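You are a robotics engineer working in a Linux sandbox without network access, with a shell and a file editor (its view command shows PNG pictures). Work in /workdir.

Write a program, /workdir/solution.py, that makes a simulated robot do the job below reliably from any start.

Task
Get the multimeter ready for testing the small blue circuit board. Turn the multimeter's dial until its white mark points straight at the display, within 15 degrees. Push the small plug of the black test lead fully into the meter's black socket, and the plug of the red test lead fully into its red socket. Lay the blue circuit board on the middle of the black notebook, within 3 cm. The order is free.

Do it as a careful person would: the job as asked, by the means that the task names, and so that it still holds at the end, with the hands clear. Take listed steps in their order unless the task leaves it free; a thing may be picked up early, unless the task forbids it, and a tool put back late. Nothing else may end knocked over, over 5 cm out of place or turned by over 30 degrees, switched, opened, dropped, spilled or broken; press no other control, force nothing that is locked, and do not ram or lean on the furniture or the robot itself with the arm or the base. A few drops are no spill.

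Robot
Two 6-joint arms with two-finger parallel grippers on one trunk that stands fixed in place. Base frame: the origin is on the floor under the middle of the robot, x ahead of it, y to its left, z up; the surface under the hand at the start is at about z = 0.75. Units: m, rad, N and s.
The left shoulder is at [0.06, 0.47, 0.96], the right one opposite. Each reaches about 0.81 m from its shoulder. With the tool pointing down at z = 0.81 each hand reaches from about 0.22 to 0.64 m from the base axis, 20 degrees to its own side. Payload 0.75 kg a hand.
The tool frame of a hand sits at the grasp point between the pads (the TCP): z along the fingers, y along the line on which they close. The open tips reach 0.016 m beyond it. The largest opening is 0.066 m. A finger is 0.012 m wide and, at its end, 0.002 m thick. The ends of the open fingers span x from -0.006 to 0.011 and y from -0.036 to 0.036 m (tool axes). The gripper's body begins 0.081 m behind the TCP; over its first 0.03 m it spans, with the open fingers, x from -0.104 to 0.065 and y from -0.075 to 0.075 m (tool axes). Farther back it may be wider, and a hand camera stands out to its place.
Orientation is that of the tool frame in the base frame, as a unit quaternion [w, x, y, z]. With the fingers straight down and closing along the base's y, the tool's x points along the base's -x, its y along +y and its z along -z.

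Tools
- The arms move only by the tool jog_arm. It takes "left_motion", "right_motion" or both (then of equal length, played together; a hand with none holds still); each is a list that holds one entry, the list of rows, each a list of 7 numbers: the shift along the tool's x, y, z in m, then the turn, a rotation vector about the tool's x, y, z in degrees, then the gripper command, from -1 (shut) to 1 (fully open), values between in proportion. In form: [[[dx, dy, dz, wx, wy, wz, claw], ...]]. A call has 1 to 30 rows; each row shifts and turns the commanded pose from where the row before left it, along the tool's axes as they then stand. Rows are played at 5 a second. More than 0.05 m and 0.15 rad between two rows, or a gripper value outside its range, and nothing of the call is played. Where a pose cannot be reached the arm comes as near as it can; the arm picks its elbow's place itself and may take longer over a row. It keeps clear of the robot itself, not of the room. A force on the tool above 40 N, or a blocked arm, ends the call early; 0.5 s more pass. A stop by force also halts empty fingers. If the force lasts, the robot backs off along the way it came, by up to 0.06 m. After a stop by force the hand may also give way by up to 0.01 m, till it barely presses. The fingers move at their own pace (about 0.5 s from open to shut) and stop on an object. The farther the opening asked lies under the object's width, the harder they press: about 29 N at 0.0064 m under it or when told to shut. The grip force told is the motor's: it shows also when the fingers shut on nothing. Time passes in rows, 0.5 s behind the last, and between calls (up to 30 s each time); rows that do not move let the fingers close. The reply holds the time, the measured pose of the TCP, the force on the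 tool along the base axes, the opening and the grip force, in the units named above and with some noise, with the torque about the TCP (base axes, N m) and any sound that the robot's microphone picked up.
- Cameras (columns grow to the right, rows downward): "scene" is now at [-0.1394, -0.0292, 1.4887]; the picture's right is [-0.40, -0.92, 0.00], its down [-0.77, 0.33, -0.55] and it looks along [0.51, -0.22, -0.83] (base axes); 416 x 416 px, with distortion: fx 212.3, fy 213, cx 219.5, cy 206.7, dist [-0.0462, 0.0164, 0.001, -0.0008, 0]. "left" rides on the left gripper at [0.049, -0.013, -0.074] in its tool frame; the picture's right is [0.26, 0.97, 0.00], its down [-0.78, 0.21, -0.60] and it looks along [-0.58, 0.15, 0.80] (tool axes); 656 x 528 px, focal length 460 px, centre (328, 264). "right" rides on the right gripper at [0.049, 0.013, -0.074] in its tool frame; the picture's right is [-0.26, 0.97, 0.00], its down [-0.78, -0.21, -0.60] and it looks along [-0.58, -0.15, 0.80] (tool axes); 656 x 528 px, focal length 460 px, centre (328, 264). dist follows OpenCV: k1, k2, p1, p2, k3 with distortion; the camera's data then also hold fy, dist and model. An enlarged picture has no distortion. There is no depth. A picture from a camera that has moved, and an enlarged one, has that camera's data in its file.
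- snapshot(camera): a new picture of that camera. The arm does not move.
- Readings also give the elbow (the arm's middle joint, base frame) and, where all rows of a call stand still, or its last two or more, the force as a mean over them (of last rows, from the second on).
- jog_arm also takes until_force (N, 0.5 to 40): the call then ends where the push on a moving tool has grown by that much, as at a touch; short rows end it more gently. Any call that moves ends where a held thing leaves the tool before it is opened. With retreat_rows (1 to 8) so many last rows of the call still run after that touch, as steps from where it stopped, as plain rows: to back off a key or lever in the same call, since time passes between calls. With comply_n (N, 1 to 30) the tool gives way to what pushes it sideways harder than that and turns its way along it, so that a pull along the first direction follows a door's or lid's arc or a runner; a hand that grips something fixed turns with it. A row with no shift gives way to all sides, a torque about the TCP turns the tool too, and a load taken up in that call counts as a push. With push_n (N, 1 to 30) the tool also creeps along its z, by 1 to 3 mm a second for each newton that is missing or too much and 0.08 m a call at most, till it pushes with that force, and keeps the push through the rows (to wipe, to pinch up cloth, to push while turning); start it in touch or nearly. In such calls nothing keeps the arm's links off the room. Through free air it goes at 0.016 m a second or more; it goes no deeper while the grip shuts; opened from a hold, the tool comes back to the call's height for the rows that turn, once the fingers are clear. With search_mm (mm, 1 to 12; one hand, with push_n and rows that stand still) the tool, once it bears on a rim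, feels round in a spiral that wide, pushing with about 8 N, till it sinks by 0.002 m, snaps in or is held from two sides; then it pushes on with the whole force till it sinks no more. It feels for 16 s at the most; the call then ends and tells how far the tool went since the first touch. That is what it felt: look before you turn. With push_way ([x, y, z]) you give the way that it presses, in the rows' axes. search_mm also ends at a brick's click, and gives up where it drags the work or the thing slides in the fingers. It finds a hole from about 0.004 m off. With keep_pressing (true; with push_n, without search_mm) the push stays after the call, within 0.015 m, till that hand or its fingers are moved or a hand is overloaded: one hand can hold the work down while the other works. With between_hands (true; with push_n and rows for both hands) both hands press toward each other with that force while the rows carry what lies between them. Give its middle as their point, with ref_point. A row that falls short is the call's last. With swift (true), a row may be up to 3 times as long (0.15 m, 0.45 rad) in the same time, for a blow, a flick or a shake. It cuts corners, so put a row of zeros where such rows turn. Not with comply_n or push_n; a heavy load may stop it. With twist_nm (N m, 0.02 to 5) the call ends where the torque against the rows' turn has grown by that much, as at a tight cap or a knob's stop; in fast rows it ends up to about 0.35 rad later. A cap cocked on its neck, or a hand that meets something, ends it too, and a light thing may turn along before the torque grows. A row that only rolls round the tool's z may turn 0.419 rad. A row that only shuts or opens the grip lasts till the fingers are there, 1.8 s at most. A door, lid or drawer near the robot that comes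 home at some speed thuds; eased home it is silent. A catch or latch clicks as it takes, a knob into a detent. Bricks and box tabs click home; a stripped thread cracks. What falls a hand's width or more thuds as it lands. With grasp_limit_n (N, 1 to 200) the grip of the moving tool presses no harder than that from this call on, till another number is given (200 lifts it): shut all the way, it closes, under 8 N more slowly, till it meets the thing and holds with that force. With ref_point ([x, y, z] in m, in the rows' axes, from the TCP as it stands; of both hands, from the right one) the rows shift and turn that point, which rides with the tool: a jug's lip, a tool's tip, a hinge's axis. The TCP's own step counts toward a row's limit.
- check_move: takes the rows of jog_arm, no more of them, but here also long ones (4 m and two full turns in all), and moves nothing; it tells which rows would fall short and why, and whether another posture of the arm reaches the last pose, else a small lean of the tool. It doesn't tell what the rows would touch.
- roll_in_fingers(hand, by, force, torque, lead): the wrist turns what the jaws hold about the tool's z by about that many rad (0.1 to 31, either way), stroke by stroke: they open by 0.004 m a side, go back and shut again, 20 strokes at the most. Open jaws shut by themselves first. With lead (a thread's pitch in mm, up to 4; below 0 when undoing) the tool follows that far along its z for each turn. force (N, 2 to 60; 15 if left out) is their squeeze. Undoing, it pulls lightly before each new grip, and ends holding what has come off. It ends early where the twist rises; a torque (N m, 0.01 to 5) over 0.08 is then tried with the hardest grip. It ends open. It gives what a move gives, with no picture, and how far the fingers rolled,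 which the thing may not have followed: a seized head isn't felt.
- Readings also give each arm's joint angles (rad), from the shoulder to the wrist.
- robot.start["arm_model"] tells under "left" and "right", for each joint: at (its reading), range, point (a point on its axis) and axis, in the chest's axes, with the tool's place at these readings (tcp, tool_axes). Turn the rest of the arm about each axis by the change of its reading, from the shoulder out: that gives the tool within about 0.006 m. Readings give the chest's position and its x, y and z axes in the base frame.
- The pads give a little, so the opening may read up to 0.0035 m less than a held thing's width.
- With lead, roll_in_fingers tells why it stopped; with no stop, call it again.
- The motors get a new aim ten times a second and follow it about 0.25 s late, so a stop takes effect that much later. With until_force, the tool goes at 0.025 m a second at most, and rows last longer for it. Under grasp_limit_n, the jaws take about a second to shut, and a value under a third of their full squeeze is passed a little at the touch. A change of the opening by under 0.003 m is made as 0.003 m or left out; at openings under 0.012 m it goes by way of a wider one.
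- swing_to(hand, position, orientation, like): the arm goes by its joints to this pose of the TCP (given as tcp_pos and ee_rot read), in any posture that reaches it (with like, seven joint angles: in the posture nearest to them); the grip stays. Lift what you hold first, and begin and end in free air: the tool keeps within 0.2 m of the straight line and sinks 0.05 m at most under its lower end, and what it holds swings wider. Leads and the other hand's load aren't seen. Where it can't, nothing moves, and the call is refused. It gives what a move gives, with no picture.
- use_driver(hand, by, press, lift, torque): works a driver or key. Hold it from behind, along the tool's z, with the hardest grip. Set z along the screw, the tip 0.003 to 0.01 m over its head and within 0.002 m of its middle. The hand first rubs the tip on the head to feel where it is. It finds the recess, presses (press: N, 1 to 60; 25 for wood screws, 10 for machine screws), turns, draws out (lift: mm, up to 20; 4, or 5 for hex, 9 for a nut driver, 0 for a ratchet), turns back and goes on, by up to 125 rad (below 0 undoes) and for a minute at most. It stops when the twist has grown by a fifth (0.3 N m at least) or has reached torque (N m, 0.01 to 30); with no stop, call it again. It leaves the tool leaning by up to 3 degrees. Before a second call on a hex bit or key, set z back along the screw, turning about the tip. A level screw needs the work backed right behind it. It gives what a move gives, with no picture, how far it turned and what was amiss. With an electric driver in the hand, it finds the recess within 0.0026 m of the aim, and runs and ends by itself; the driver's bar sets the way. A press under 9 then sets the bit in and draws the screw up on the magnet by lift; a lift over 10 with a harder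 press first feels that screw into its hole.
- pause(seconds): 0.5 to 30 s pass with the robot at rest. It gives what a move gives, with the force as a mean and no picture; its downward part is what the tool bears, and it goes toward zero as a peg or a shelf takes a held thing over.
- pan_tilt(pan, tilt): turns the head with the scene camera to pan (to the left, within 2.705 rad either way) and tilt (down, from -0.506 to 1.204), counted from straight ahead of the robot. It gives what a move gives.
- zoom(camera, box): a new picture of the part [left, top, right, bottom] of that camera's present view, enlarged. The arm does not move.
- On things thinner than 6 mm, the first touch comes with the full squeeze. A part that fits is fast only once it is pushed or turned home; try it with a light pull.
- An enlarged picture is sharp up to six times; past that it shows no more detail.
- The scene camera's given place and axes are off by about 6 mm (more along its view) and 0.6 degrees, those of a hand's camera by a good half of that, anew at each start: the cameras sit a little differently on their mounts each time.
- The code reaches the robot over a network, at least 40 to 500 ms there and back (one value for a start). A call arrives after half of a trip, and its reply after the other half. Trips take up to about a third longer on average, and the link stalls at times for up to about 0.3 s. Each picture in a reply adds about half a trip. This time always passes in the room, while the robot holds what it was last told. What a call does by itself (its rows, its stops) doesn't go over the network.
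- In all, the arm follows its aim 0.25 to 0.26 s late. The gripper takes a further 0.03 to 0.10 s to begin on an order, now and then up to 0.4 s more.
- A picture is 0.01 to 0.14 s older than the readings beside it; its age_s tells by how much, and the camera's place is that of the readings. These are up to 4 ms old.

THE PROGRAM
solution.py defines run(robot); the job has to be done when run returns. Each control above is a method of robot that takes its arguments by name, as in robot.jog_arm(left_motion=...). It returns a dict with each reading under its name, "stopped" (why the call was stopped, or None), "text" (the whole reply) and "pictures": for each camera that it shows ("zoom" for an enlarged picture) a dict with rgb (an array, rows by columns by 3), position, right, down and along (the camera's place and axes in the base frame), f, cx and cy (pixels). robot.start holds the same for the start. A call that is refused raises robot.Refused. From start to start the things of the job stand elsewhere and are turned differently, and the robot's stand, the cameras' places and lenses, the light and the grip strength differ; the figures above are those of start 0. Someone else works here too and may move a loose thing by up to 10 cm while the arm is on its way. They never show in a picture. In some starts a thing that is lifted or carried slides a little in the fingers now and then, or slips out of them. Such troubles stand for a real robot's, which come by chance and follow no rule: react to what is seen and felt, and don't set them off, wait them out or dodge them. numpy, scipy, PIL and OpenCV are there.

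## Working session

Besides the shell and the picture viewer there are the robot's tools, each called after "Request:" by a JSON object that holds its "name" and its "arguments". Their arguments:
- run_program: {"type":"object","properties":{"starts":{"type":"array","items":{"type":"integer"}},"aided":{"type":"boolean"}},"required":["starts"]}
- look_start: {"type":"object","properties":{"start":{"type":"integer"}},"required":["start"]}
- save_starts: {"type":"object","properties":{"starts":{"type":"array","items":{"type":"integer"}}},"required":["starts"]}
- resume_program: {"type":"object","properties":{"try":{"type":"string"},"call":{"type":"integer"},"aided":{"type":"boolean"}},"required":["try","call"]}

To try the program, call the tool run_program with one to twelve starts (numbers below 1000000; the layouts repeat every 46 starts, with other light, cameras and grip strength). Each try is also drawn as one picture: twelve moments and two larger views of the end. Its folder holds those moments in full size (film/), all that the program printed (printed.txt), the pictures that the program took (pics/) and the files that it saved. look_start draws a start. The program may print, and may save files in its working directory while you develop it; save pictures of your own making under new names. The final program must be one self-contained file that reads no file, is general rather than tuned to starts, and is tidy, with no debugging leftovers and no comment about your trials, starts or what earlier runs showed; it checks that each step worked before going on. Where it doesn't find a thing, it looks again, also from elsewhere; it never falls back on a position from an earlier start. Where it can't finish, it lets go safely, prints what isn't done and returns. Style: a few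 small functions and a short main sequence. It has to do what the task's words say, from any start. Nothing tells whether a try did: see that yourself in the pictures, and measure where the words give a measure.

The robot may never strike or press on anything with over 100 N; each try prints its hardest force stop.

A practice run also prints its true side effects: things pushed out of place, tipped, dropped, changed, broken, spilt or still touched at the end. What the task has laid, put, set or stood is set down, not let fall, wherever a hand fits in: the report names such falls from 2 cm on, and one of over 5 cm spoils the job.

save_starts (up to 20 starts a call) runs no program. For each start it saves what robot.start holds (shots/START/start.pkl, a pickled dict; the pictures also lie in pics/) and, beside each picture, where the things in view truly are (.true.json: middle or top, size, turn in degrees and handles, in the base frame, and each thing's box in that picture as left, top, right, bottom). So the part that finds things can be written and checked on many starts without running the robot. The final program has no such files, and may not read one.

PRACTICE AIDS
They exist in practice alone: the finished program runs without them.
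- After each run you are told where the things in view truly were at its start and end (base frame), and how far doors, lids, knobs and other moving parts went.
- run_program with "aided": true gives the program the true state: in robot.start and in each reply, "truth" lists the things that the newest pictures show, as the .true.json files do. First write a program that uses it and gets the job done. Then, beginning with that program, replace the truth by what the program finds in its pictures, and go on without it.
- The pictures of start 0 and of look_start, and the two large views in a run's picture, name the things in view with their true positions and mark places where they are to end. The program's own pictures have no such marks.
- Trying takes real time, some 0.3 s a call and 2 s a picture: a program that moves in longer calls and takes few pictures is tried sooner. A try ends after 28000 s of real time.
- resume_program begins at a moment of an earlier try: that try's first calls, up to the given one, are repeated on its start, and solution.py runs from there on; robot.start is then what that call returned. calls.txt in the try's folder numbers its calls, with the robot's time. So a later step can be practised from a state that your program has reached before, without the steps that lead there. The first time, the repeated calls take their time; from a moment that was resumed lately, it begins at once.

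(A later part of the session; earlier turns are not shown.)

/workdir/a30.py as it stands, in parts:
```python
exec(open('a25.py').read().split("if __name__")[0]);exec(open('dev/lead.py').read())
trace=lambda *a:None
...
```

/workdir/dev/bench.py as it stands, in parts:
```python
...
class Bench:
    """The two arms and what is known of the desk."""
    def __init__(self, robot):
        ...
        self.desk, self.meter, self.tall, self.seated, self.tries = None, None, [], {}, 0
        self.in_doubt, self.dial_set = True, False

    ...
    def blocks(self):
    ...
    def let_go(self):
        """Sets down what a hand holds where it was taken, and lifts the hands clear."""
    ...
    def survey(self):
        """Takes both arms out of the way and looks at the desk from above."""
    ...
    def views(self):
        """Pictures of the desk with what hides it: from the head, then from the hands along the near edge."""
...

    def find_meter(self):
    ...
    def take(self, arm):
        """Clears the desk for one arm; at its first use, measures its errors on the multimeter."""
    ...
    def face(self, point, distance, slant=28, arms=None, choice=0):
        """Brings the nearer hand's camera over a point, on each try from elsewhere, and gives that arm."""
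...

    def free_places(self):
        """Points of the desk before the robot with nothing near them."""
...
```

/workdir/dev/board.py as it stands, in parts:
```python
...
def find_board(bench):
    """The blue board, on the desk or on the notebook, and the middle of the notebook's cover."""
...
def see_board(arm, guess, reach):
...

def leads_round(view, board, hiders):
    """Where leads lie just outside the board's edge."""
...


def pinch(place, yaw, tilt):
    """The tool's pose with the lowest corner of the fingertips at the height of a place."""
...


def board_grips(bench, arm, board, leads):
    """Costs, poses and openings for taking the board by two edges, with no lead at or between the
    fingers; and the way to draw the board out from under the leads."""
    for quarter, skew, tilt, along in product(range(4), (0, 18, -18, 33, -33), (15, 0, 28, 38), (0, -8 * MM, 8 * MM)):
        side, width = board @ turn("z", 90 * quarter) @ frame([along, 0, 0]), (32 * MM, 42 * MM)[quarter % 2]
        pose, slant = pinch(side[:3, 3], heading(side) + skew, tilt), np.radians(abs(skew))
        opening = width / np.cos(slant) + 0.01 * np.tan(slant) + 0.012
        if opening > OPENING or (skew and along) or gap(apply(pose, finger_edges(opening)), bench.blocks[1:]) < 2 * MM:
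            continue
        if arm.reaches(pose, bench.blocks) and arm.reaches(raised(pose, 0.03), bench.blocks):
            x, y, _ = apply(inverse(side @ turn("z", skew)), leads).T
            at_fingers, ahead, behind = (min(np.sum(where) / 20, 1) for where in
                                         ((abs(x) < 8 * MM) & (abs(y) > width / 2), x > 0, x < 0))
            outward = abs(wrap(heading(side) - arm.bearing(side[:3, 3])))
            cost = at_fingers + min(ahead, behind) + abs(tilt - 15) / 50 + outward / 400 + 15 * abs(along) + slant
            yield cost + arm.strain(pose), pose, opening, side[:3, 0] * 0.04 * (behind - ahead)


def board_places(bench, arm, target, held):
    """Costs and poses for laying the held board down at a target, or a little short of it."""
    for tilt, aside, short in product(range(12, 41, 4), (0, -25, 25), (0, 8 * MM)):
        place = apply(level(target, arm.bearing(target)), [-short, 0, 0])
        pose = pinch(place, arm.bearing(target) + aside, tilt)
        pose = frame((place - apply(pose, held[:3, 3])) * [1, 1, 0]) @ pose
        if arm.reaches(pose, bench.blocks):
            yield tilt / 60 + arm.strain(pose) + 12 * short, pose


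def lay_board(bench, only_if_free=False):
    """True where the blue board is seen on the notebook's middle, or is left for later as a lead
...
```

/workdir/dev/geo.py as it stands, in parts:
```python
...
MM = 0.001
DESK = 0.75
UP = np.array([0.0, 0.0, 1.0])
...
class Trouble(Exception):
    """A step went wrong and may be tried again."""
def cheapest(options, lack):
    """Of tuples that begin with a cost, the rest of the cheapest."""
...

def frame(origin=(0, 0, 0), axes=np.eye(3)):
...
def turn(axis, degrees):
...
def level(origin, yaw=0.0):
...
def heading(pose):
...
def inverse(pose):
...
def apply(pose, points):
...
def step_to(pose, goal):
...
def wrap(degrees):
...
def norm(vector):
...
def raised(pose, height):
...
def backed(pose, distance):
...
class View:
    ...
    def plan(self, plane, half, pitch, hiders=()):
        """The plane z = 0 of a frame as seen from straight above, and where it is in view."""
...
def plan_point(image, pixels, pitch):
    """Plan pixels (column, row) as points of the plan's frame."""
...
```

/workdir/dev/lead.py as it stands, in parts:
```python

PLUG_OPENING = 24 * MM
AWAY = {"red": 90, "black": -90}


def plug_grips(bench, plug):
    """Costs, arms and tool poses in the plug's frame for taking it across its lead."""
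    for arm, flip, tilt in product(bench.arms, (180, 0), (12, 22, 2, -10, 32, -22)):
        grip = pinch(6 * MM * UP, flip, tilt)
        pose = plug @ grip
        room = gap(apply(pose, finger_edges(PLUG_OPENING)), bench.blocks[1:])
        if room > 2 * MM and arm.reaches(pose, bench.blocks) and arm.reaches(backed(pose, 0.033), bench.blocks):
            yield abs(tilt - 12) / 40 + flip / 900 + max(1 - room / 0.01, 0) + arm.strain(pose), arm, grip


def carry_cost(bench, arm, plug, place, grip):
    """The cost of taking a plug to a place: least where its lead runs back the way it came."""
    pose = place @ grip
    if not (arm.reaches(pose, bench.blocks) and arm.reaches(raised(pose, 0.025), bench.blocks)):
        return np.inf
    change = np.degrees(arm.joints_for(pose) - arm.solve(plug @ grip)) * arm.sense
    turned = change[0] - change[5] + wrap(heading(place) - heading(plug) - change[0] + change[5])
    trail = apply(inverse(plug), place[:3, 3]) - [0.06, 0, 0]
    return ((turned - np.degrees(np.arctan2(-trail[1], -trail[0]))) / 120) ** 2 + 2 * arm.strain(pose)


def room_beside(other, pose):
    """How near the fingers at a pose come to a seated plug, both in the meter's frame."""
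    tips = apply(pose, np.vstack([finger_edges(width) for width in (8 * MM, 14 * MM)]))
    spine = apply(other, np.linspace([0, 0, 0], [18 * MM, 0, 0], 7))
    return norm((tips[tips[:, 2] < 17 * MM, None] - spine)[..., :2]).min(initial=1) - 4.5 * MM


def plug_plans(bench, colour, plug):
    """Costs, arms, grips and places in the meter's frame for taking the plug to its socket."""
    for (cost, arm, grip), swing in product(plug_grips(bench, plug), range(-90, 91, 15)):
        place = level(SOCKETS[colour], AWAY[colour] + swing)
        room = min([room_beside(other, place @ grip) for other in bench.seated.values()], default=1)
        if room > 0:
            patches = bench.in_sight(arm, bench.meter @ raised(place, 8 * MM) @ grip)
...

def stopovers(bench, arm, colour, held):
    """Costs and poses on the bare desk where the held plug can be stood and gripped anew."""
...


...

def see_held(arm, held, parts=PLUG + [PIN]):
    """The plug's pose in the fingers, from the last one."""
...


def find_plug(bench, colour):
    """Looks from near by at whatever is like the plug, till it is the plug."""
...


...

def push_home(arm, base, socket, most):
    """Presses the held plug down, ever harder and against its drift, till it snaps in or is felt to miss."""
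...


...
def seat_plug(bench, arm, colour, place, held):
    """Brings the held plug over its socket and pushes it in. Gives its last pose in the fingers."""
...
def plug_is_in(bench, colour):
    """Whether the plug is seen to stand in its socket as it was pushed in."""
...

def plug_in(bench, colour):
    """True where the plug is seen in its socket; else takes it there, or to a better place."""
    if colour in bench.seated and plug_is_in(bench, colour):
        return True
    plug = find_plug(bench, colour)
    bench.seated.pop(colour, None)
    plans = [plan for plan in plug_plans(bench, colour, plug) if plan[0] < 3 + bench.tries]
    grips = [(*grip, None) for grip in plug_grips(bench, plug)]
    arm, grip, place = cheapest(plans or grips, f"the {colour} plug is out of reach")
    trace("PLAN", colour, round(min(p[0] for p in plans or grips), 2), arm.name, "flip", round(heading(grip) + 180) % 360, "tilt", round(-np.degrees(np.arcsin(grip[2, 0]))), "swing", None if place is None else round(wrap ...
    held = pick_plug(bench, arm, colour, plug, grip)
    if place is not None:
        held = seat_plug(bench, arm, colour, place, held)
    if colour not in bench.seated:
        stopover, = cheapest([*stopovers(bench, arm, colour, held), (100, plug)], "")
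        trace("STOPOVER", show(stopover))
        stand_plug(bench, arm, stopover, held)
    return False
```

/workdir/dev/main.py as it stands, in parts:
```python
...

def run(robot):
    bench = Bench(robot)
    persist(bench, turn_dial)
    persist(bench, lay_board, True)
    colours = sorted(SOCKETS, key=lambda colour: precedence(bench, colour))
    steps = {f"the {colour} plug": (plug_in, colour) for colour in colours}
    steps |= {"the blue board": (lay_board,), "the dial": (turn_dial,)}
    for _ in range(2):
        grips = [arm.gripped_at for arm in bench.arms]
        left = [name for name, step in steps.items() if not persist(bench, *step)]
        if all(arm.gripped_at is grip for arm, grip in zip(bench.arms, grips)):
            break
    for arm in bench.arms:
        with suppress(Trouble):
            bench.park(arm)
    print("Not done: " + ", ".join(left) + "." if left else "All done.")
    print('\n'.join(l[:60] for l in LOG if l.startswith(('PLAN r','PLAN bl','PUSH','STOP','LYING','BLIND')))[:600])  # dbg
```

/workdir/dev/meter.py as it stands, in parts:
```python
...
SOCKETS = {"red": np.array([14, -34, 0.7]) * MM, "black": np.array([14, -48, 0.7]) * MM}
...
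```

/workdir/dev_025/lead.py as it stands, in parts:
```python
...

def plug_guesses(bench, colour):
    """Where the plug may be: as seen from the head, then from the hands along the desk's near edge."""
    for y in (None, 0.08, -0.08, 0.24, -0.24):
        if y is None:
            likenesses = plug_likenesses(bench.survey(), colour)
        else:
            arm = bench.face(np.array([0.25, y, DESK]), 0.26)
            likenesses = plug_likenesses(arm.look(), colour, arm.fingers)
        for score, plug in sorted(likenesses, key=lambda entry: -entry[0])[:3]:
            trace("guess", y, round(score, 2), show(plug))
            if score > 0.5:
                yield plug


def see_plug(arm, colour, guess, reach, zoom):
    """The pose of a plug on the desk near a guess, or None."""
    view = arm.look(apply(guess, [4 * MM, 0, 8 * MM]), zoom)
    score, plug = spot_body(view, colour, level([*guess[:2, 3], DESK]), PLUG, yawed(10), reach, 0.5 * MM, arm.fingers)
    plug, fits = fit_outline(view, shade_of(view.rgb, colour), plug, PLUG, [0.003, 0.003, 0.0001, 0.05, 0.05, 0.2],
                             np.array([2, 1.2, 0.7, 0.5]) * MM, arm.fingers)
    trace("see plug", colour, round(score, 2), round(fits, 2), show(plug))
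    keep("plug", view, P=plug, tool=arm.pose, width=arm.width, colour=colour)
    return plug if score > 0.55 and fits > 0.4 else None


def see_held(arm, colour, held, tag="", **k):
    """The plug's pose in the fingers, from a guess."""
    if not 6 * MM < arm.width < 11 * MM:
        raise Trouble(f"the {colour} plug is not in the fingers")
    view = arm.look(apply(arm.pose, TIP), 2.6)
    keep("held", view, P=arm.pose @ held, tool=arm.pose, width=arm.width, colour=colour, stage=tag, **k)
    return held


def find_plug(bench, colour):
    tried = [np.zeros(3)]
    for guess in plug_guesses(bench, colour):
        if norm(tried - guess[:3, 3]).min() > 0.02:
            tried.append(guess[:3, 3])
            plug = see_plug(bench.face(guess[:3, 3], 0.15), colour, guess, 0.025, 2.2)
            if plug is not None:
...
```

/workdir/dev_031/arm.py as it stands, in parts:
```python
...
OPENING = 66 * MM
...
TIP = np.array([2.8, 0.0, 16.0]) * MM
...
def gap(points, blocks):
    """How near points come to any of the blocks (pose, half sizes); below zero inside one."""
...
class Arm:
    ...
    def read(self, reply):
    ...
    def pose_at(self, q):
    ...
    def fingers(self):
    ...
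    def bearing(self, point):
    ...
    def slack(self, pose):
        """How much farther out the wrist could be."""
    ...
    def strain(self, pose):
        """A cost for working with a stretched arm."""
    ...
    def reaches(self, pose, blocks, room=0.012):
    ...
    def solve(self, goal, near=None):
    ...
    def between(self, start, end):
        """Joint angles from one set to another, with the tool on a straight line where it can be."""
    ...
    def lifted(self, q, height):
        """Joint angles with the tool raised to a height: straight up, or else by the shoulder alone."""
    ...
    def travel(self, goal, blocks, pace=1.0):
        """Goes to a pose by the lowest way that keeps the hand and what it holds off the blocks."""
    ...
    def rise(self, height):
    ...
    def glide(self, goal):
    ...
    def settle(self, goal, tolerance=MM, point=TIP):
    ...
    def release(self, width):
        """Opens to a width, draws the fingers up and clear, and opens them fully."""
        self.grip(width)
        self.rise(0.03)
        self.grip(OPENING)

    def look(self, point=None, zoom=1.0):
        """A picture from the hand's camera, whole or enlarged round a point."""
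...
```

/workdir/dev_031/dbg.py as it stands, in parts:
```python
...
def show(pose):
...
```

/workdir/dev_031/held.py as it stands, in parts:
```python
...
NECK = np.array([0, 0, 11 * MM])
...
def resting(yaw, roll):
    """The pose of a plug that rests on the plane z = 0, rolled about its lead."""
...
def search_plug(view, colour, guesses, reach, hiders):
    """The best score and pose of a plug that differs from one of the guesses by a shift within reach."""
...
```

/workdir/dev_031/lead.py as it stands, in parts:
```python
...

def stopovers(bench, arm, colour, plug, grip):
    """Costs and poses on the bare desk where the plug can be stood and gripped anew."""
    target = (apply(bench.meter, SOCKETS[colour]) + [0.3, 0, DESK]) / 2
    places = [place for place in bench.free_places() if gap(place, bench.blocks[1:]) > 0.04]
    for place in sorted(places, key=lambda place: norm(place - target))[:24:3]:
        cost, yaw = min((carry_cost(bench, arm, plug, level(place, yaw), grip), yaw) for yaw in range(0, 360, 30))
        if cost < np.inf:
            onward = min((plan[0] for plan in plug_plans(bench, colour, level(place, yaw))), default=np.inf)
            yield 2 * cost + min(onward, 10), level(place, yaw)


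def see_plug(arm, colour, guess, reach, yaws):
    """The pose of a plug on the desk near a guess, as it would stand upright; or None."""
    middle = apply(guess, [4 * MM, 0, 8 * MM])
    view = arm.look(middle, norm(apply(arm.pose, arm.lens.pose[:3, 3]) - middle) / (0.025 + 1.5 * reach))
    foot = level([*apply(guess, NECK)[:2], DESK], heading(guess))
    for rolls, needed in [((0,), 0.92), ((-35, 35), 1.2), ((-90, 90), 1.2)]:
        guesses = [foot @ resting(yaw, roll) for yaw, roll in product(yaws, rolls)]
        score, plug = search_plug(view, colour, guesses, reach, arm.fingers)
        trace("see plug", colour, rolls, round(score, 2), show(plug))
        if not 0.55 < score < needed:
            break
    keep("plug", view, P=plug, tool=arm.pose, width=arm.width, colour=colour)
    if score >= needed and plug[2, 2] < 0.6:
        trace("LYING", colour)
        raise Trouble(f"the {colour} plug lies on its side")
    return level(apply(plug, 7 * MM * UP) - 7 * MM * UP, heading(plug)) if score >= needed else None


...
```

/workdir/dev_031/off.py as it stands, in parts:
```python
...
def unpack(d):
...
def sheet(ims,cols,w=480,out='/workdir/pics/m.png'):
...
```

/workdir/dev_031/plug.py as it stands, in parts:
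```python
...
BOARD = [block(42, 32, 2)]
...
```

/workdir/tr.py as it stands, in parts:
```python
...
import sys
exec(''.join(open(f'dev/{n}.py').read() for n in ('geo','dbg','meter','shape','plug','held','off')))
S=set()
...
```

```bash
cd /workdir; sed -n 206,236p runs/036_start0/log.txt | cut -c1-200; python3 vw3.py 3 520 0.65 036_0:1,53,54,55,56,57
```

```text
keep 52 seated
  travel right 0.81 [ 250. -320. 1000.] yaw -135.0 z [ 0.  0. -1.]
keep 53 survey
board 0.72 [ 313.5 -177.   750. ] yaw 70.0 z [0. 0. 1.]
notebook 0.85 [ 607. -150.  750.] yaw 88.0 z [0. 0. 1.]
  travel right 0.81 [ 320.4 -187.7  832.4] yaw -130.8 z [-0.224 -0.259 -0.94 ]
see board 0.74 [ 308.6 -174.9  750. ] yaw -114.0 z [0. 0. 1.]
keep 54 board
PLAN leads 121
PLAN board right 0.057 [0. 0. 0.] 0.059 [ 307.4 -175.7  767.5] yaw -147.0 z [ 0.217  0.141 -0.966] [ 597.5 -150.6  780.8] yaw -149.3 z [ 0.404  0.24  -0.883]
  travel right 0.81 [ 307.4 -175.7  797.5] yaw -147.0 z [ 0.217  0.141 -0.966]
see board 0.67 [ 309.3 -174.2  750. ] yaw -114.0 z [0. 0. 1.]
keep 55 board
   glide [-1.2  1.3  2.6] [ -9.9   7.5  -3.1   9.   -3.  -18.5]
   nudge [ 1.2 -1.3 -2.6] [1.4 1.1 0.2] [ -8.2   6.5  -2.   11.9   3.8 -25.6]
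   nudge [-1.4 -1.1 -0.2] [ 0.2 -0.1 -0.4] [ -7.3   5.7  -1.3   9.6   3.1 -28.8]
   glide [-0.8  0.1  1.3] [ -7.2  10.3   5.1  13.5  -0.  -24.5]
board shut None [ 307.1 -175.   766.4] yaw -146.4 z [ 0.216  0.141 -0.966] [-2.1 -1.5  5.3] [0.21, -0.22, 0.1] 0.0312 28.8 []
  travel right 0.81 [ 597.5 -150.6  802.8] yaw -149.3 z [ 0.404  0.24  -0.883]
board over None [ 593.5 -147.8  808.6] yaw -148.8 z [ 0.397  0.253 -0.882] [-19.7 -11.1   2.8] [0.11, -0.38, 0.0] 0.0312 29.0 []
   glide [-1.4  0.4  0.9] [ -5.8   8.4  -5.3   9.   -1.4 -23.9]
board laid None [ 596.2 -150.2  779.7] yaw -149.6 z [ 0.4    0.239 -0.885] [-12.9  -6.5   6. ] [-0.05, 0.06, -0.03] 0.0312 28.6 []
keep 56 laid
  travel right 0.81 [ 250. -320. 1000.] yaw -135.0 z [ 0.  0. -1.]
keep 57 survey
board 0.79 [ 631.5 -145.5  750. ] yaw 40.0 z [0. 0. 1.]
notebook 0.7 [ 610. -150.  750.] yaw 88.0 z [0. 0. 1.]
  travel right 0.81 [356.1 -82.7 845.5] yaw -126.0 z [-0.051 -0.071 -0.996]
sight 0 [358.5 -58.7 776.1] yaw -96.9 z [-0.005  0.007  1.   ]
keep 58 sight
TROUBLE the multimeter is not where it was seen
```

View /workdir/pics/m.png

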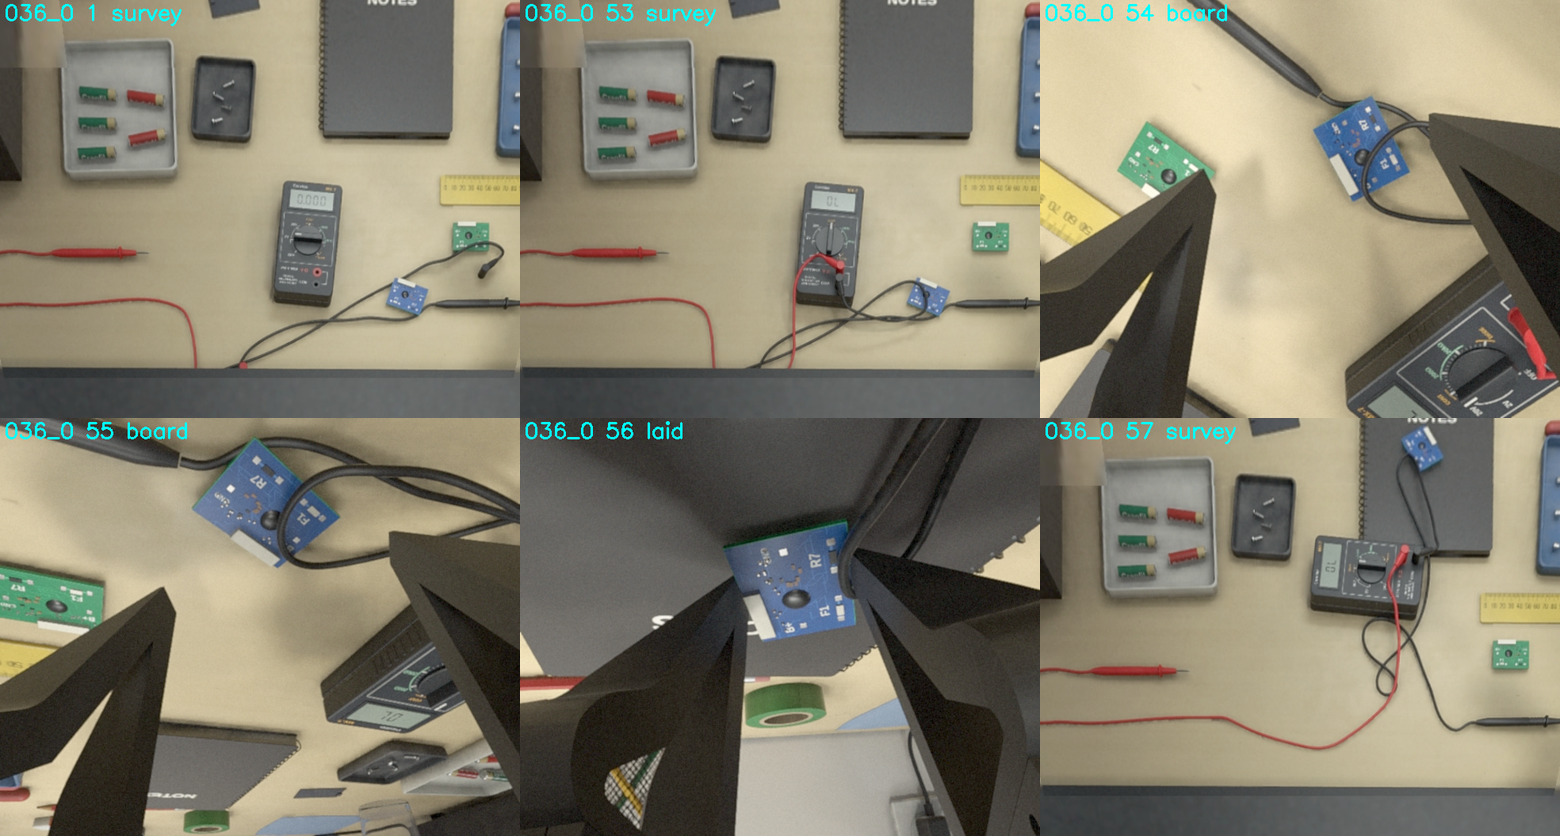

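```bash
cd /workdir; python3 tr.py 036_17 | awk '$5+0<0.77' | head -24; grep -n "TROUBLE\|PLAN\|LYING\|plug shut\|see plug black.* 1\.\|see board\|see held" runs/036_start17/log.txt | cut -c1-130 | head -48; echo; grep -B8 TROUBLE runs/036_start5/log.txt | cut -c1-150;  grep "see plug black\|TROUBLE" runs/036_start19/log.txt | cut -c1-100 | head -20
```

```text
2 sight [0.237, -0.117, 0.759] -14.0 7
4 sight [0.2, -0.03, 0.757] 39.0 0
36 sight [0.221, -0.109, 0.757] -29.0 27
66 plug [0.213, -0.114, 0.757] -31.0 31
103 plug [0.212, -0.113, 0.757] -29.0 32
116 plug [0.205, -0.119, 0.756] -24.0 47
45:see board 0.78 [ 383.2 -176.8  750. ] yaw -128.0 z [0. 0. 1.]
47:PLAN leads 0
48:PLAN board right 0.044 [0. 0. 0.] 0.062 [ 382.3 -177.9  767.5] yaw -128.0 z [ 0.159  0.204 -0.966] [ 587.3 -118.9  780.7] yaw -
50:see board 0.0 [ 376.2 -183.8  750. ] yaw -56.0 z [0. 0. 1.]
52:TROUBLE the blue board is not where it was seen
60:see board 0.76 [ 442.3 -158.1  750. ] yaw -132.0 z [0. 0. 1.]
62:PLAN leads 0
63:PLAN board right 0.044 [0. 0. 0.] 0.06 [ 441.3 -159.2  767.5] yaw -132.0 z [ 0.173  0.192 -0.966] [ 589.4 -118.2  780.7] yaw -1
65:see board 0.75 [ 442.3 -158.1  750. ] yaw 44.0 z [0. 0. 1.]
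123:see plug black (0,) 1.47 [ 241.2 -122.1  753.7] yaw 164.3 z [-0.108  0.01   0.994]
155:PLAN red 0.93 right flip 0 tilt 22 swing 60
165:plug shut None [209.  -25.7 773.9] yaw 37.9 z [-0.306 -0.235 -0.922] [2.6 4.6 0.2] [0.37, -0.12, -0.11] 0.0074 32.5 []
166:see held 1.5 [-0.3  0.3 -1.  -0.8  0.3 -0.9] 0.0074
169:see held 1.2 [-0.2  0.1  0.6 -0.3  0.  -5. ] 0.0074
178:see held 1.19 [-0.1 -0.   0.1 -0.3  0.1 -5.6] 0.0074
184:see held 1.35 [ 0.2 -0.1 -0.2 -0.5 -0.1 -5.8] 0.0074
195:see held 1.25 [ 0.6 -0.1 -0.1 -0.7 -1.5 -6.8] 0.0074
250:TROUBLE the black plug was not found
268:see plug black (-90, 90) 1.36 [192.3 -71.4 753.4] yaw 63.1 z [ 0.892 -0.453 -0.012]
270:LYING black
271:TROUBLE the black plug lies on its side
292:see plug black (0,) 1.28 [ 228.1 -114.4  752.5] yaw 149.8 z [-0.456 -0.064  0.888]
294:PLAN black 2.07 right flip 0 tilt 32 swing -90
296:see plug black (0,) 1.74 [ 229.8 -113.9  751.6] yaw 149.8 z [-0.441 -0.073  0.895]
300:see plug black (0,) 1.84 [ 229.4 -113.8  751.4] yaw 149.5 z [-0.439 -0.068  0.896]
304:plug shut None [ 232.  -115.6  773.6] yaw -28.6 z [-0.46   0.252 -0.852] [ 0.9 -0.1  5.2] [0.07, -0.05, -0.12] 0.0077 32.9 []
305:see held 1.84 [-4.5 -0.4  1.7 -1.2 27.1  9.9] 0.0074
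308:see held 1.65 [-0.   0.2  0.  -2.5 -0.1 -4.6] 0.0074
312:TROUBLE a place is out of the right arm's reach
337:see plug black (-90, 90) 1.12 [ 376.4 -100.2  755.3] yaw -13.9 z [-0.242 -0.969 -0.054]
386:see plug black (-90, 90) 1.02 [204.4 -95.6 753.5] yaw -59.0 z [0.858 0.512 0.042]
401:see plug black (0,) 0.32 [479.5  68.6 749.7] yaw -110.3 z [-0.003  0.009  1.   ]
408:TROUBLE the black plug was not found
452:see plug black (0,) 0.53 [382.4   1.7 750.7] yaw 168.2 z [0.154 0.086 0.984]
491:TROUBLE the black plug was not found
541:see plug black (0,) 1.57 [ 219.  -117.9  752.5] yaw 147.3 z [-0.506 -0.105  0.856]
543:PLAN black 2.26 right flip 0 tilt 32 swing -90
545:see plug black (0,) 1.82 [ 221.4 -118.8  752.2] yaw 146.9 z [-0.496 -0.109  0.861]
551:see plug black (0,) 1.66 [ 222.4 -119.5  752.6] yaw 143.4 z [-0.501 -0.101  0.86 ]
555:plug shut None [ 224.  -121.8  780.2] yaw -34.0 z [-0.409  0.313 -0.857] [ 2.9  1.8 -4.8] [-0.04, 0.36, 0.12] 0.0 23.2 []
556:TROUBLE the plug is not in the fingers
579:see plug black (-90, 90) 1.1 [ 300.1 -212.4  757.7] yaw -99.6 z [-0.959  0.154 -0.239]
585:see plug black (-90, 90) 1.05 [ 388.6 -102.8  754.9] yaw -130.5 z [ 0.76  -0.65   0.006]
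600:see plug black (0,) 1.66 [ 219.5 -117.1  752.6] yaw 149.0 z [-0.515 -0.137  0.846]
602:PLAN black 2.07 right flip 0 tilt 32 swing -90
605:see plug black (-35, 35) 1.66 [ 221.1 -117.6  751.4] yaw 148.1 z [-0.505 -0.133  0.853]
611:see plug black (-35, 35) 1.56 [ 221.8 -118.7  752.5] yaw 131.0 z [-0.507 -0.127  0.853]
615:plug shut None [ 221.9 -122.9  775. ] yaw -47.7 z [-0.337  0.393 -0.855] [4.2 3.1 0.5] [0.01, 0.35, 0.09] 0.0074 33.0 []

see board 0.68 [ 430.6 -125.   750. ] yaw 110.0 z [0. 0. 1.]
keep 11 board
   glide [-0.7  2.2  0.7] [-6.5 10.8  3.5 -4.3  7.9 -6.3]
   nudge [ 0.7 -2.2 -0.7] [-0.1 -0.2 -0.2] [-5.8 11.5  1.  -6.5 10.2 -9.8]
   glide [-1.8  0.7  0.1] [-4.6 10.9 -3.2 -9.4  3.1 -4.9]
board shut None [ 429.5 -125.5  765.6] yaw -69.7 z [-0.094  0.241 -0.966] [-6.4 -6.3  4.8] [0.01, 0.29, 0.02] 0.0309 33.4 []
  travel right 0.81 [ 609.4 -120.7  802.3] yaw -147.5 z [ 0.542  0.345 -0.766]
STOP right [6.  3.8 0.8] 0.079 stopped in row 17 (right hand): the held thing left the tool; the commanded pose is now the measured one
TROUBLE the right arm was stopped: stopped in row 17 (right hand): the held thing left the tool; the commanded pose is now the measured one
see plug black (0,) 0.5 [ 287.7 -222.6  749.3] yaw 84.4 z [-0.115 -0.171  0.978]
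see plug black (0,) 0.68 [ 289.6 -167.6  748.1] yaw 86.8 z [-0.27   0.208  0.94 ]
see plug black (-35, 35) 0.56 [ 289.5 -167.4  749.1] yaw 93.6 z [-0.289 -0.176  0.941]
see plug black (-90, 90) 0.99 [ 299.  -155.4  756.6] yaw -100.7 z [-0.964  0.175 -0.203]
see plug black (0,) 1.53 [ 222.5 -148.9  750.8] yaw 132.0 z [-0.025  0.013  1.   ]
see plug black (0,) 0.59 [ 288.1 -221.6  748.8] yaw 92.1 z [-0.046 -0.103  0.994]
see plug black (-35, 35) 0.59 [ 283.2 -222.4  752.4] yaw 78.7 z [ 0.279 -0.062  0.958]
see plug black (-90, 90) 0.95 [ 299.3 -203.7  757.7] yaw -89.7 z [-0.989 -0.002 -0.15 ]
TROUBLE the black plug was not found
see plug black (0,) 0.44 [ 284.6 -224.8  750.2] yaw 78.2 z [0.07  0.021 0.997]
see plug black (0,) 0.61 [ 287.5 -168.3  750.5] yaw 90.5 z [-0.206 -0.142  0.968]
see plug black (-35, 35) 0.54 [ 289.7 -168.7  751.6] yaw 94.1 z [-0.338 -0.132  0.932]
see plug black (0,) 1.53 [ 222.6 -149.   751.1] yaw 131.9 z [-0.021  0.016  1.   ]
see plug black (0,) 1.47 [ 220.4 -151.   751.3] yaw 131.8 z [-0.004  0.018  1.   ]
see plug black (0,) 1.67 [ 219.9 -151.   751.1] yaw 131.8 z [-0.004  0.02   1.   ]
see plug black (0,) 1.53 [331.8 -27.9 749.8] yaw 150.3 z [-0.01   0.022  1.   ]
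see plug black (0,) 1.96 [323.5 -35.6 751. ] yaw 150.5 z [-0.021  0.011  1.   ]
see plug black (0,) 2.34 [322.1 -35.2 751. ] yaw 150.6 z [-0.003  0.001  1.   ]
```

```bash
cd /workdir; rm -rf dev_036; cp -r dev dev_036; python3 - <<'E'
from ed import *
# ---- arm
sub('dev/arm.py','''        self.grip(width)
        self.rise(0.03)
''','''        self.grip(width)
        with suppress(Trouble):
            self.glide(backed(self.pose, 0.014))
        self.rise(0.016)
''')
# ---- bench
sub('dev/bench.py','self.in_doubt, self.dial_set = True, False','self.in_doubt, self.dial_set, self.last_seen = True, False, {}')
between('dev/bench.py','    def free_places(self):',None,'''    def free_places(self, room):
        """Points of the desk before the robot with so much bare desk round them."""
        plane = frame([0.35, 0, DESK])
        image, seen = self.desk.plan(plane, (0.15, 0.3), 2 * MM)
        colour = np.log(image + 20) - np.median(np.log(image + 20), (0, 1))
        bare = seen & (colour.mean(-1) > -0.5) & (np.ptp(colour, axis=-1) < 0.25)
        rooms = cv2.distanceTransform(np.uint8(bare), cv2.DIST_L2, 3) * 2 * MM
        places = [apply(plane, plan_point(image, (column, row), 2 * MM))
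                  for column, row in product(range(35, 126, 10), range(20, 281, 10)) if rooms[row, column] > room]
        return [place for place in places if gap(place, self.blocks[1:]) > 0.04]
''')
# ---- board
between('dev/board.py','def leads_round','def pinch','''def beyond_board(spots):
    return np.max(abs(spots[..., :2]) - BOARD[0].max(0)[:2], -1)


def leads_round(view, board, hiders):
    """Points of the leads on the board and near it, in the board's frame."""
    image, seen = view.plan(raised(board, 2 * MM), (0.045, 0.04), 0.5 * MM, hiders)
    spots = plan_point(image, np.dstack(np.indices(seen.shape)[::-1]), 0.5 * MM)
    dark = seen & (image[..., 1] < 0.45 * np.percentile(image[..., 1], 70)) & (shade_of(image, "blue") < 0.3)
    pieces = cv2.connectedComponents(cv2.erode(np.uint8(dark), np.ones((3, 3))))[1]
    return spots[np.isin(pieces, pieces[(pieces > 0) & (beyond_board(spots) > 5 * MM)])][::3]


''')
between('dev/board.py','def board_grips','def board_places','''def board_grips(bench, arm, board, leads):
    """Costs, poses and openings for taking the board by two edges, and their room from the leads."""
    for quarter, skew, tilt, along in product(range(4), (0, 18, -18, 33, -33), (15, 0, 28, 38), (0, -0.011, 0.011)):
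        side, width = turn("z", 90 * quarter) @ frame([along, 0, 0]) @ turn("z", skew), (0.032, 0.042)[quarter % 2]
        pose, slant = board @ pinch(side[:3, 3], heading(side), tilt), np.radians(abs(skew))
        opening = width / np.cos(slant) + 0.01 * np.tan(slant) + 0.012
        if opening > OPENING or (skew and along) or gap(apply(pose, finger_edges(opening)), bench.blocks[1:]) < 2 * MM:
            continue
        if arm.reaches(pose, bench.blocks) and arm.reaches(raised(pose, 0.03), bench.blocks):
            room = norm(np.maximum(abs(apply(inverse(side), leads)) - [0, opening / 2, 0], 0)).min(initial=1)
            outward = abs(wrap(heading(board @ side) - arm.bearing(board[:3, 3])))
            cost = 3 * max(1 - room / 0.012, 0) + abs(tilt - 15) / 50 + outward / 400 + 15 * abs(along) + slant
            yield cost + arm.strain(pose), pose, opening, room


def clearings(bench, arm, pose, leads):
    """Costs and poses for setting the board down near by, away from the leads."""
    tip = apply(pose, TIP) * [1, 1, 0] + DESK * UP
    away = (tip - leads.mean(0)) * [1, 1, 0]
    for place in bench.free_places(0.026):
        moved = frame(place - tip) @ pose
        if norm(place - tip) < 0.12 and arm.reaches(moved, bench.blocks):
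            yield norm(place - tip - 0.05 * away / norm(away)), moved


''')
between('dev/board.py','def lay_board',None,'''def carry_board(bench, arm, board, pose, opening, place):
    arm.travel(raised(pose, 0.03), bench.blocks)
    pose = frame(see_board(arm, board, 0.008)[0][:3, 3] - board[:3, 3]) @ pose
    arm.grip(opening)
    arm.settle(raised(pose, 0.01), 1.5 * MM)
    arm.glide(raised(pose, -2 * MM))
    arm.grip(0)
    tell(arm, "board shut")
    if arm.width > 25 * MM:
        if norm(step_to(pose, place)[3:]) < 0.01 and gap(np.linspace(pose, place, 6)[:, :3, 3], bench.blocks[1:]) > 0.03:
            arm.glide(raised(pose, 5 * MM))
            arm.glide(raised(place, 8 * MM))
        else:
            arm.rise(0.02)
            arm.travel(arm.pose_at(arm.lifted(arm.solve(place), place[2, 3] + 0.022)), bench.blocks, 0.6)
        tell(arm, "board over")
        arm.glide(raised(place, -2 * MM))
        tell(arm, "board laid")
        keep("laid", arm.look())
    arm.release(opening)


def lay_board(bench, only_if_free=False):
    """True where the blue board is seen on the notebook's middle, or is left for later as a lead
    lies on it; else lays it there, or first draws it out from the leads."""
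    board, middle = find_board(bench)
    if norm((middle - board[:3, 3])[:2]) < 0.02:
        return True
    arm = min(bench.arms, key=lambda arm: max(norm([middle, board[:3, 3]] - arm.shoulder)))
    guess, (board, view) = board, see_board(bench.face(board[:3, 3], 0.17, arms=[arm]), board, 0.025)
    leads = leads_round(view, board, arm.fingers)
    pose, opening, room = cheapest(board_grips(bench, arm, board, leads), "the blue board is out of reach")
    tangled = room < 8 * MM or np.any(beyond_board(leads) < 2 * MM)
    trace("PLAN leads", len(leads), round(room, 3), tangled)
    if tangled and only_if_free:
        return True
    places = list(clearings(bench, arm, pose, apply(board, leads))) if tangled and bench.tries < 3 else []
    target = middle + (board - guess)[:3, 3]
    place, = cheapest(places or board_places(bench, arm, target, inverse(pose) @ board), "the notebook is out of reach")
    trace("PLAN board", arm.name, round(opening, 3), round(arm.slack(place), 3), show(pose), show(place))
    carry_board(bench, arm, board, pose, opening, place)
    return False
''')
# ---- plugs
between('dev/lead.py','PLUG_OPENING =','def carry_cost','''AWAY = {"red": 90, "black": -90}


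def roll_of(plug):
    return np.degrees(np.arctan2(plug[2, 1], plug[2, 2]))


def lies(plug):
    return abs(roll_of(plug)) > 55


def as_gripped(plug):
    """The pose in which the plug is taken to be. Shutting fingers right one that leans; one that
    lies is rolled most of the way up and rights itself for the rest."""
    roll, pivot = roll_of(plug), frame(NECK if lies(plug) else 7 * MM * UP)
    return plug @ pivot @ turn("x", np.sign(roll) * 74 * lies(plug) - roll) @ inverse(pivot)


def opening_for(plug):
    return 16 * MM if lies(plug) else 24 * MM


def plug_grips(bench, plug):
    """Costs, arms and tool poses in the plug's frame for taking it across its lead: by its
    body, or where it lies by its sleeve."""
    for arm, flip, tilt in product(bench.arms, (180, 0), (12, 22, 2, -10, 32, -22)):
        grip = pinch(6 * MM * UP, flip, tilt)
        if lies(plug):
            grip = frame(NECK + [0.012, 0, 0]) @ turn("x", -50 * np.sign(roll_of(plug))) @ pinch(-3 * MM * UP, flip, tilt)
        pose = plug @ grip
        room = gap(apply(pose, finger_edges(opening_for(plug))), bench.blocks[1:])
        if room > 2 * MM and arm.reaches(pose, bench.blocks) and arm.reaches(backed(pose, 0.033), bench.blocks):
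            cost = abs(tilt - 2) / 10 if lies(plug) else abs(tilt - 12) / 40
            yield cost + flip / 900 + max(1 - room / 0.01, 0) + arm.strain(pose), arm, grip


''')
sub('dev/lead.py','''    if not (arm.reaches(pose, bench.blocks) and arm.reaches(raised(pose, 0.025), bench.blocks)):''','''    if not (arm.reaches(pose, bench.blocks, 2 * MM if lies(plug) else 0.012) and arm.reaches(raised(pose, 0.025), bench.blocks)):''')
between('dev/lead.py','def stopovers','def see_held','''def stopovers(bench, arm, colour, plug, grip):
    """Costs and poses on the bare desk where the plug can be stood and gripped anew."""
    target = plug[:3, 3] if lies(plug) else (apply(bench.meter, SOCKETS[colour]) + [0.3, 0, DESK]) / 2
    for place in sorted(bench.free_places(0.02), key=lambda place: norm(place - target))[:56:7]:
        cost, yaw = min((carry_cost(bench, arm, plug, level(place, yaw), grip), yaw) for yaw in range(0, 360, 30))
        if cost < np.inf:
            onward = min((plan[0] for plan in plug_plans(bench, colour, level(place, yaw))), default=np.inf)
            yield 2 * cost + min(onward, 10) + 3 * norm(place - target), level(place, yaw)


def see_plug(arm, colour, guesses, reach):
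    """The pose of a plug that is like one of the guesses, and its score. The guesses come in groups;
    the next one is tried where something like a plug shows, but not quite."""
    middle = apply(guesses[0][0], NECK)
    view = arm.look(middle, norm(apply(arm.pose, arm.lens.pose[:3, 3]) - middle) / (0.03 + 1.5 * reach))
    found = []
    for group, doubt in zip(guesses, (0, 0.28, 0.28)):
        score, plug = search_plug(view, colour, group, reach, arm.fingers)
        found.append((score - max(doubt, 0.28 * lies(plug)), plug))
        trace("see plug", colour, round(score, 2), show(plug), round(roll_of(plug)))
        if not 0.5 < score < 1.3:
            break
    score, plug = max(found, key=lambda entry: entry[0])
    keep("plug", view, P=plug, tool=arm.pose, width=arm.width, colour=colour)
    return score, plug


''')
between('dev/lead.py','def find_plug','def push_home','''def plug_guesses(bench, colour):
    """Where the plug was last seen, and then whatever is like it and could be gripped."""
    yield from [bench.last_seen[colour]] if colour in bench.last_seen else []
    for view, hiders in bench.views():
        for score, guess in sorted(plug_likenesses(view, colour, hiders), key=lambda entry: -entry[0])[:3]:
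            trace("guess", round(score, 2), show(guess))
            if score > 0.6 - 0.06 * bench.tries and any(any(plug_grips(bench, guess @ turned)) for turned in yawed(60, 180)):
                yield guess[:3, 3]


def find_plug(bench, colour):
    """Looks from near by at whatever may be the plug, till it is the plug, standing, leaning or lying."""
    tried, best = [np.zeros(3)], (0, None)
    for guess in plug_guesses(bench, colour):
        if norm(tried - guess).min() > 0.02:
            tried.append(guess)
            poses = [[frame([*guess[:2], DESK]) @ resting(yaw, roll) for yaw, roll in product(range(0, 360, 10), rolls)]
                     for rolls in ([0], [-35, 35], [-90, 90])]
            best = max(best, see_plug(bench.face(guess, 0.15), colour, poses, 0.025), key=lambda entry: entry[0])
            if best[0] > 0.92 + 0.2 * lies(best[1]):
                break
    if best[0] < 0.92:
        raise Trouble(f"the {colour} plug was not found")
    bench.last_seen[colour] = best[1][:3, 3]
    return best[1]


def pick_plug(bench, arm, colour, plug, grip):
    """Takes the plug and lifts it; gives its pose in the fingers."""
    bench.take(arm)
    arm.travel(backed(as_gripped(plug) @ grip, 0.033), bench.blocks)
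    arm.grip(opening_for(plug))
    for height, reach in [(0.013, 0.02), (0, 0.004)]:
        neck = frame(apply(plug, NECK))
        score, seen = see_plug(arm, colour, [[neck @ turn("z", yaw) @ inverse(neck) @ plug for yaw in (-12, -4, 4, 12)]], reach)
        if score < 0.7 or lies(seen) != lies(plug):
            raise Trouble(f"the {colour} plug is not where it was seen")
        plug = seen
        arm.settle(backed(as_gripped(plug) @ grip, height + 3 * MM * lies(plug)), 1.6 * MM)
    held = inverse(arm.pose) @ as_gripped(plug)
    held[1, 3] *= lies(plug)
    if lies(plug):
        arm.glide(as_gripped(plug) @ grip)
        keep("lying", arm.look(apply(arm.pose, TIP), 2))
    arm.grip(0)
    tell(arm, "plug shut")
    keep("lying", arm.look(apply(arm.pose, TIP), 2)) if lies(plug) else 0  # dbg
    arm.rise(0.025)
    return inverse(grip) if lies(plug) else see_held(arm, held)


def stand_plug(bench, arm, place, held):
    arm.travel(raised(place, 0.02) @ inverse(held), bench.blocks, 0.7)
    arm.settle(raised(place, 0.006) @ inverse(held), 2 * MM)
    arm.glide(raised(place, -MM) @ inverse(held))
    tell(arm, "plug stood")
    keep("stood", arm.look(apply(arm.pose, TIP), 2))
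    arm.release(16 * MM)
    keep("stood", arm.look())


''')
between('dev/lead.py','def plug_in(',None,'''def plug_in(bench, colour):
    """True where the plug is seen in its socket; else takes it there, or stands it at a better place."""
    if colour in bench.seated and plug_is_in(bench, colour):
        return True
    seen = find_plug(bench, colour)
    bench.seated.pop(colour, None)
    plug = as_gripped(seen)
    plans = [] if lies(plug) else [plan for plan in plug_plans(bench, colour, plug) if plan[0] < 3 + bench.tries]
    grips = [(*grip, None) for grip in plug_grips(bench, plug)]
    arm, grip, place = cheapest(plans or grips, f"the {colour} plug is out of reach")
    trace("PLAN", colour, round(min(p[0] for p in plans or grips), 2), arm.name, "flip", round(heading(grip) + 180) % 360, "tilt", round(-np.degrees(np.arcsin(grip[2, 0]))), "swing", "LYING" if lies(plug) else None if place is None else round(wrap(heading(place) - AWAY[colour])))
    held = pick_plug(bench, arm, colour, seen, grip)
    if place is not None:
        held = seat_plug(bench, arm, colour, place, held)
    if colour not in bench.seated:
        stopover, = cheapest(stopovers(bench, arm, colour, arm.gripped_at @ held, inverse(held)), "there is no room for a plug")
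        trace("STOPOVER", show(stopover))
        stand_plug(bench, arm, stopover, held)
        bench.last_seen[colour] = stopover[:3, 3]
    return False
''')
open('dev/e18.py','w').write('''

def run(robot):
    bench = Bench(robot)
    bench.find_meter()
    for colour in SOCKETS:
        try:
            bench.tries = 0
            seen = find_plug(bench, colour)
            arm, grip = cheapest(plug_grips(bench, as_gripped(seen)), "no grip")
            held = pick_plug(bench, arm, colour, seen, grip)
            stopover, = cheapest(stopovers(bench, arm, colour, arm.gripped_at @ held, inverse(held)), "no room")
            arm.travel(raised(stopover, 0.05) @ inverse(held), bench.blocks, 0.7)
            arm.grip(OPENING)
            bench.last_seen.pop(colour)
            for k in range(3):
                bench.survey()
                seen = find_plug(bench, colour)
                print(colour, k, "roll", round(roll_of(seen)), "pitch", round(np.degrees(np.arcsin(seen[2, 0]))))
                if not lies(seen):
                    break
                plug_in(bench, colour)
        except Trouble as trouble:
            print(str(trouble)[:60]); trace("TROUBLE", trouble)
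            bench.let_go()
''')
E
./mk.sh xlib.py e18.py; python3 - <<'E'
exec(''.join(open(f'dev/{n}.py').read() for n in ('geo','dbg','meter','shape','plug','held','arm','bench','dial','board','off')))
import glob
ims=[]
for run in sorted(glob.glob('runs/03[056]_start*')):
    D=[d for d in views(run) if d['tag']=='board']
    for d in D[:-1]:
        v=unpack(d);L=leads_round(v,d['P'],())
        if len(L) and beyond_board(L).min()<0.012:
            im,_=v.plan(raised(d['P'],2*MM),(0.045,0.04),0.25*MM);im=np.ascontiguousarray(np.uint8(255*(im/255)**0.7))
            for p in L: cv2.circle(im,(int(180+p[0]*4000),int(160-p[1]*4000)),1,(0,255,0),-1)
            cv2.putText(im,f"{run[5:]} {beyond_board(L).min()*1e3:.0f}",(3,20),0,0.7,(255,0,255),2);ims.append(im)
print(len(ims));sheet(ims[:18],6,260)
E
```

```text
Traceback (most recent call last):
  File "<stdin>", line 5, in <module>
  File "<string>", line 1191, in views
FileNotFoundError: [Errno 2] No such file or directory: 'runs/030_start1/views.pkl'
```

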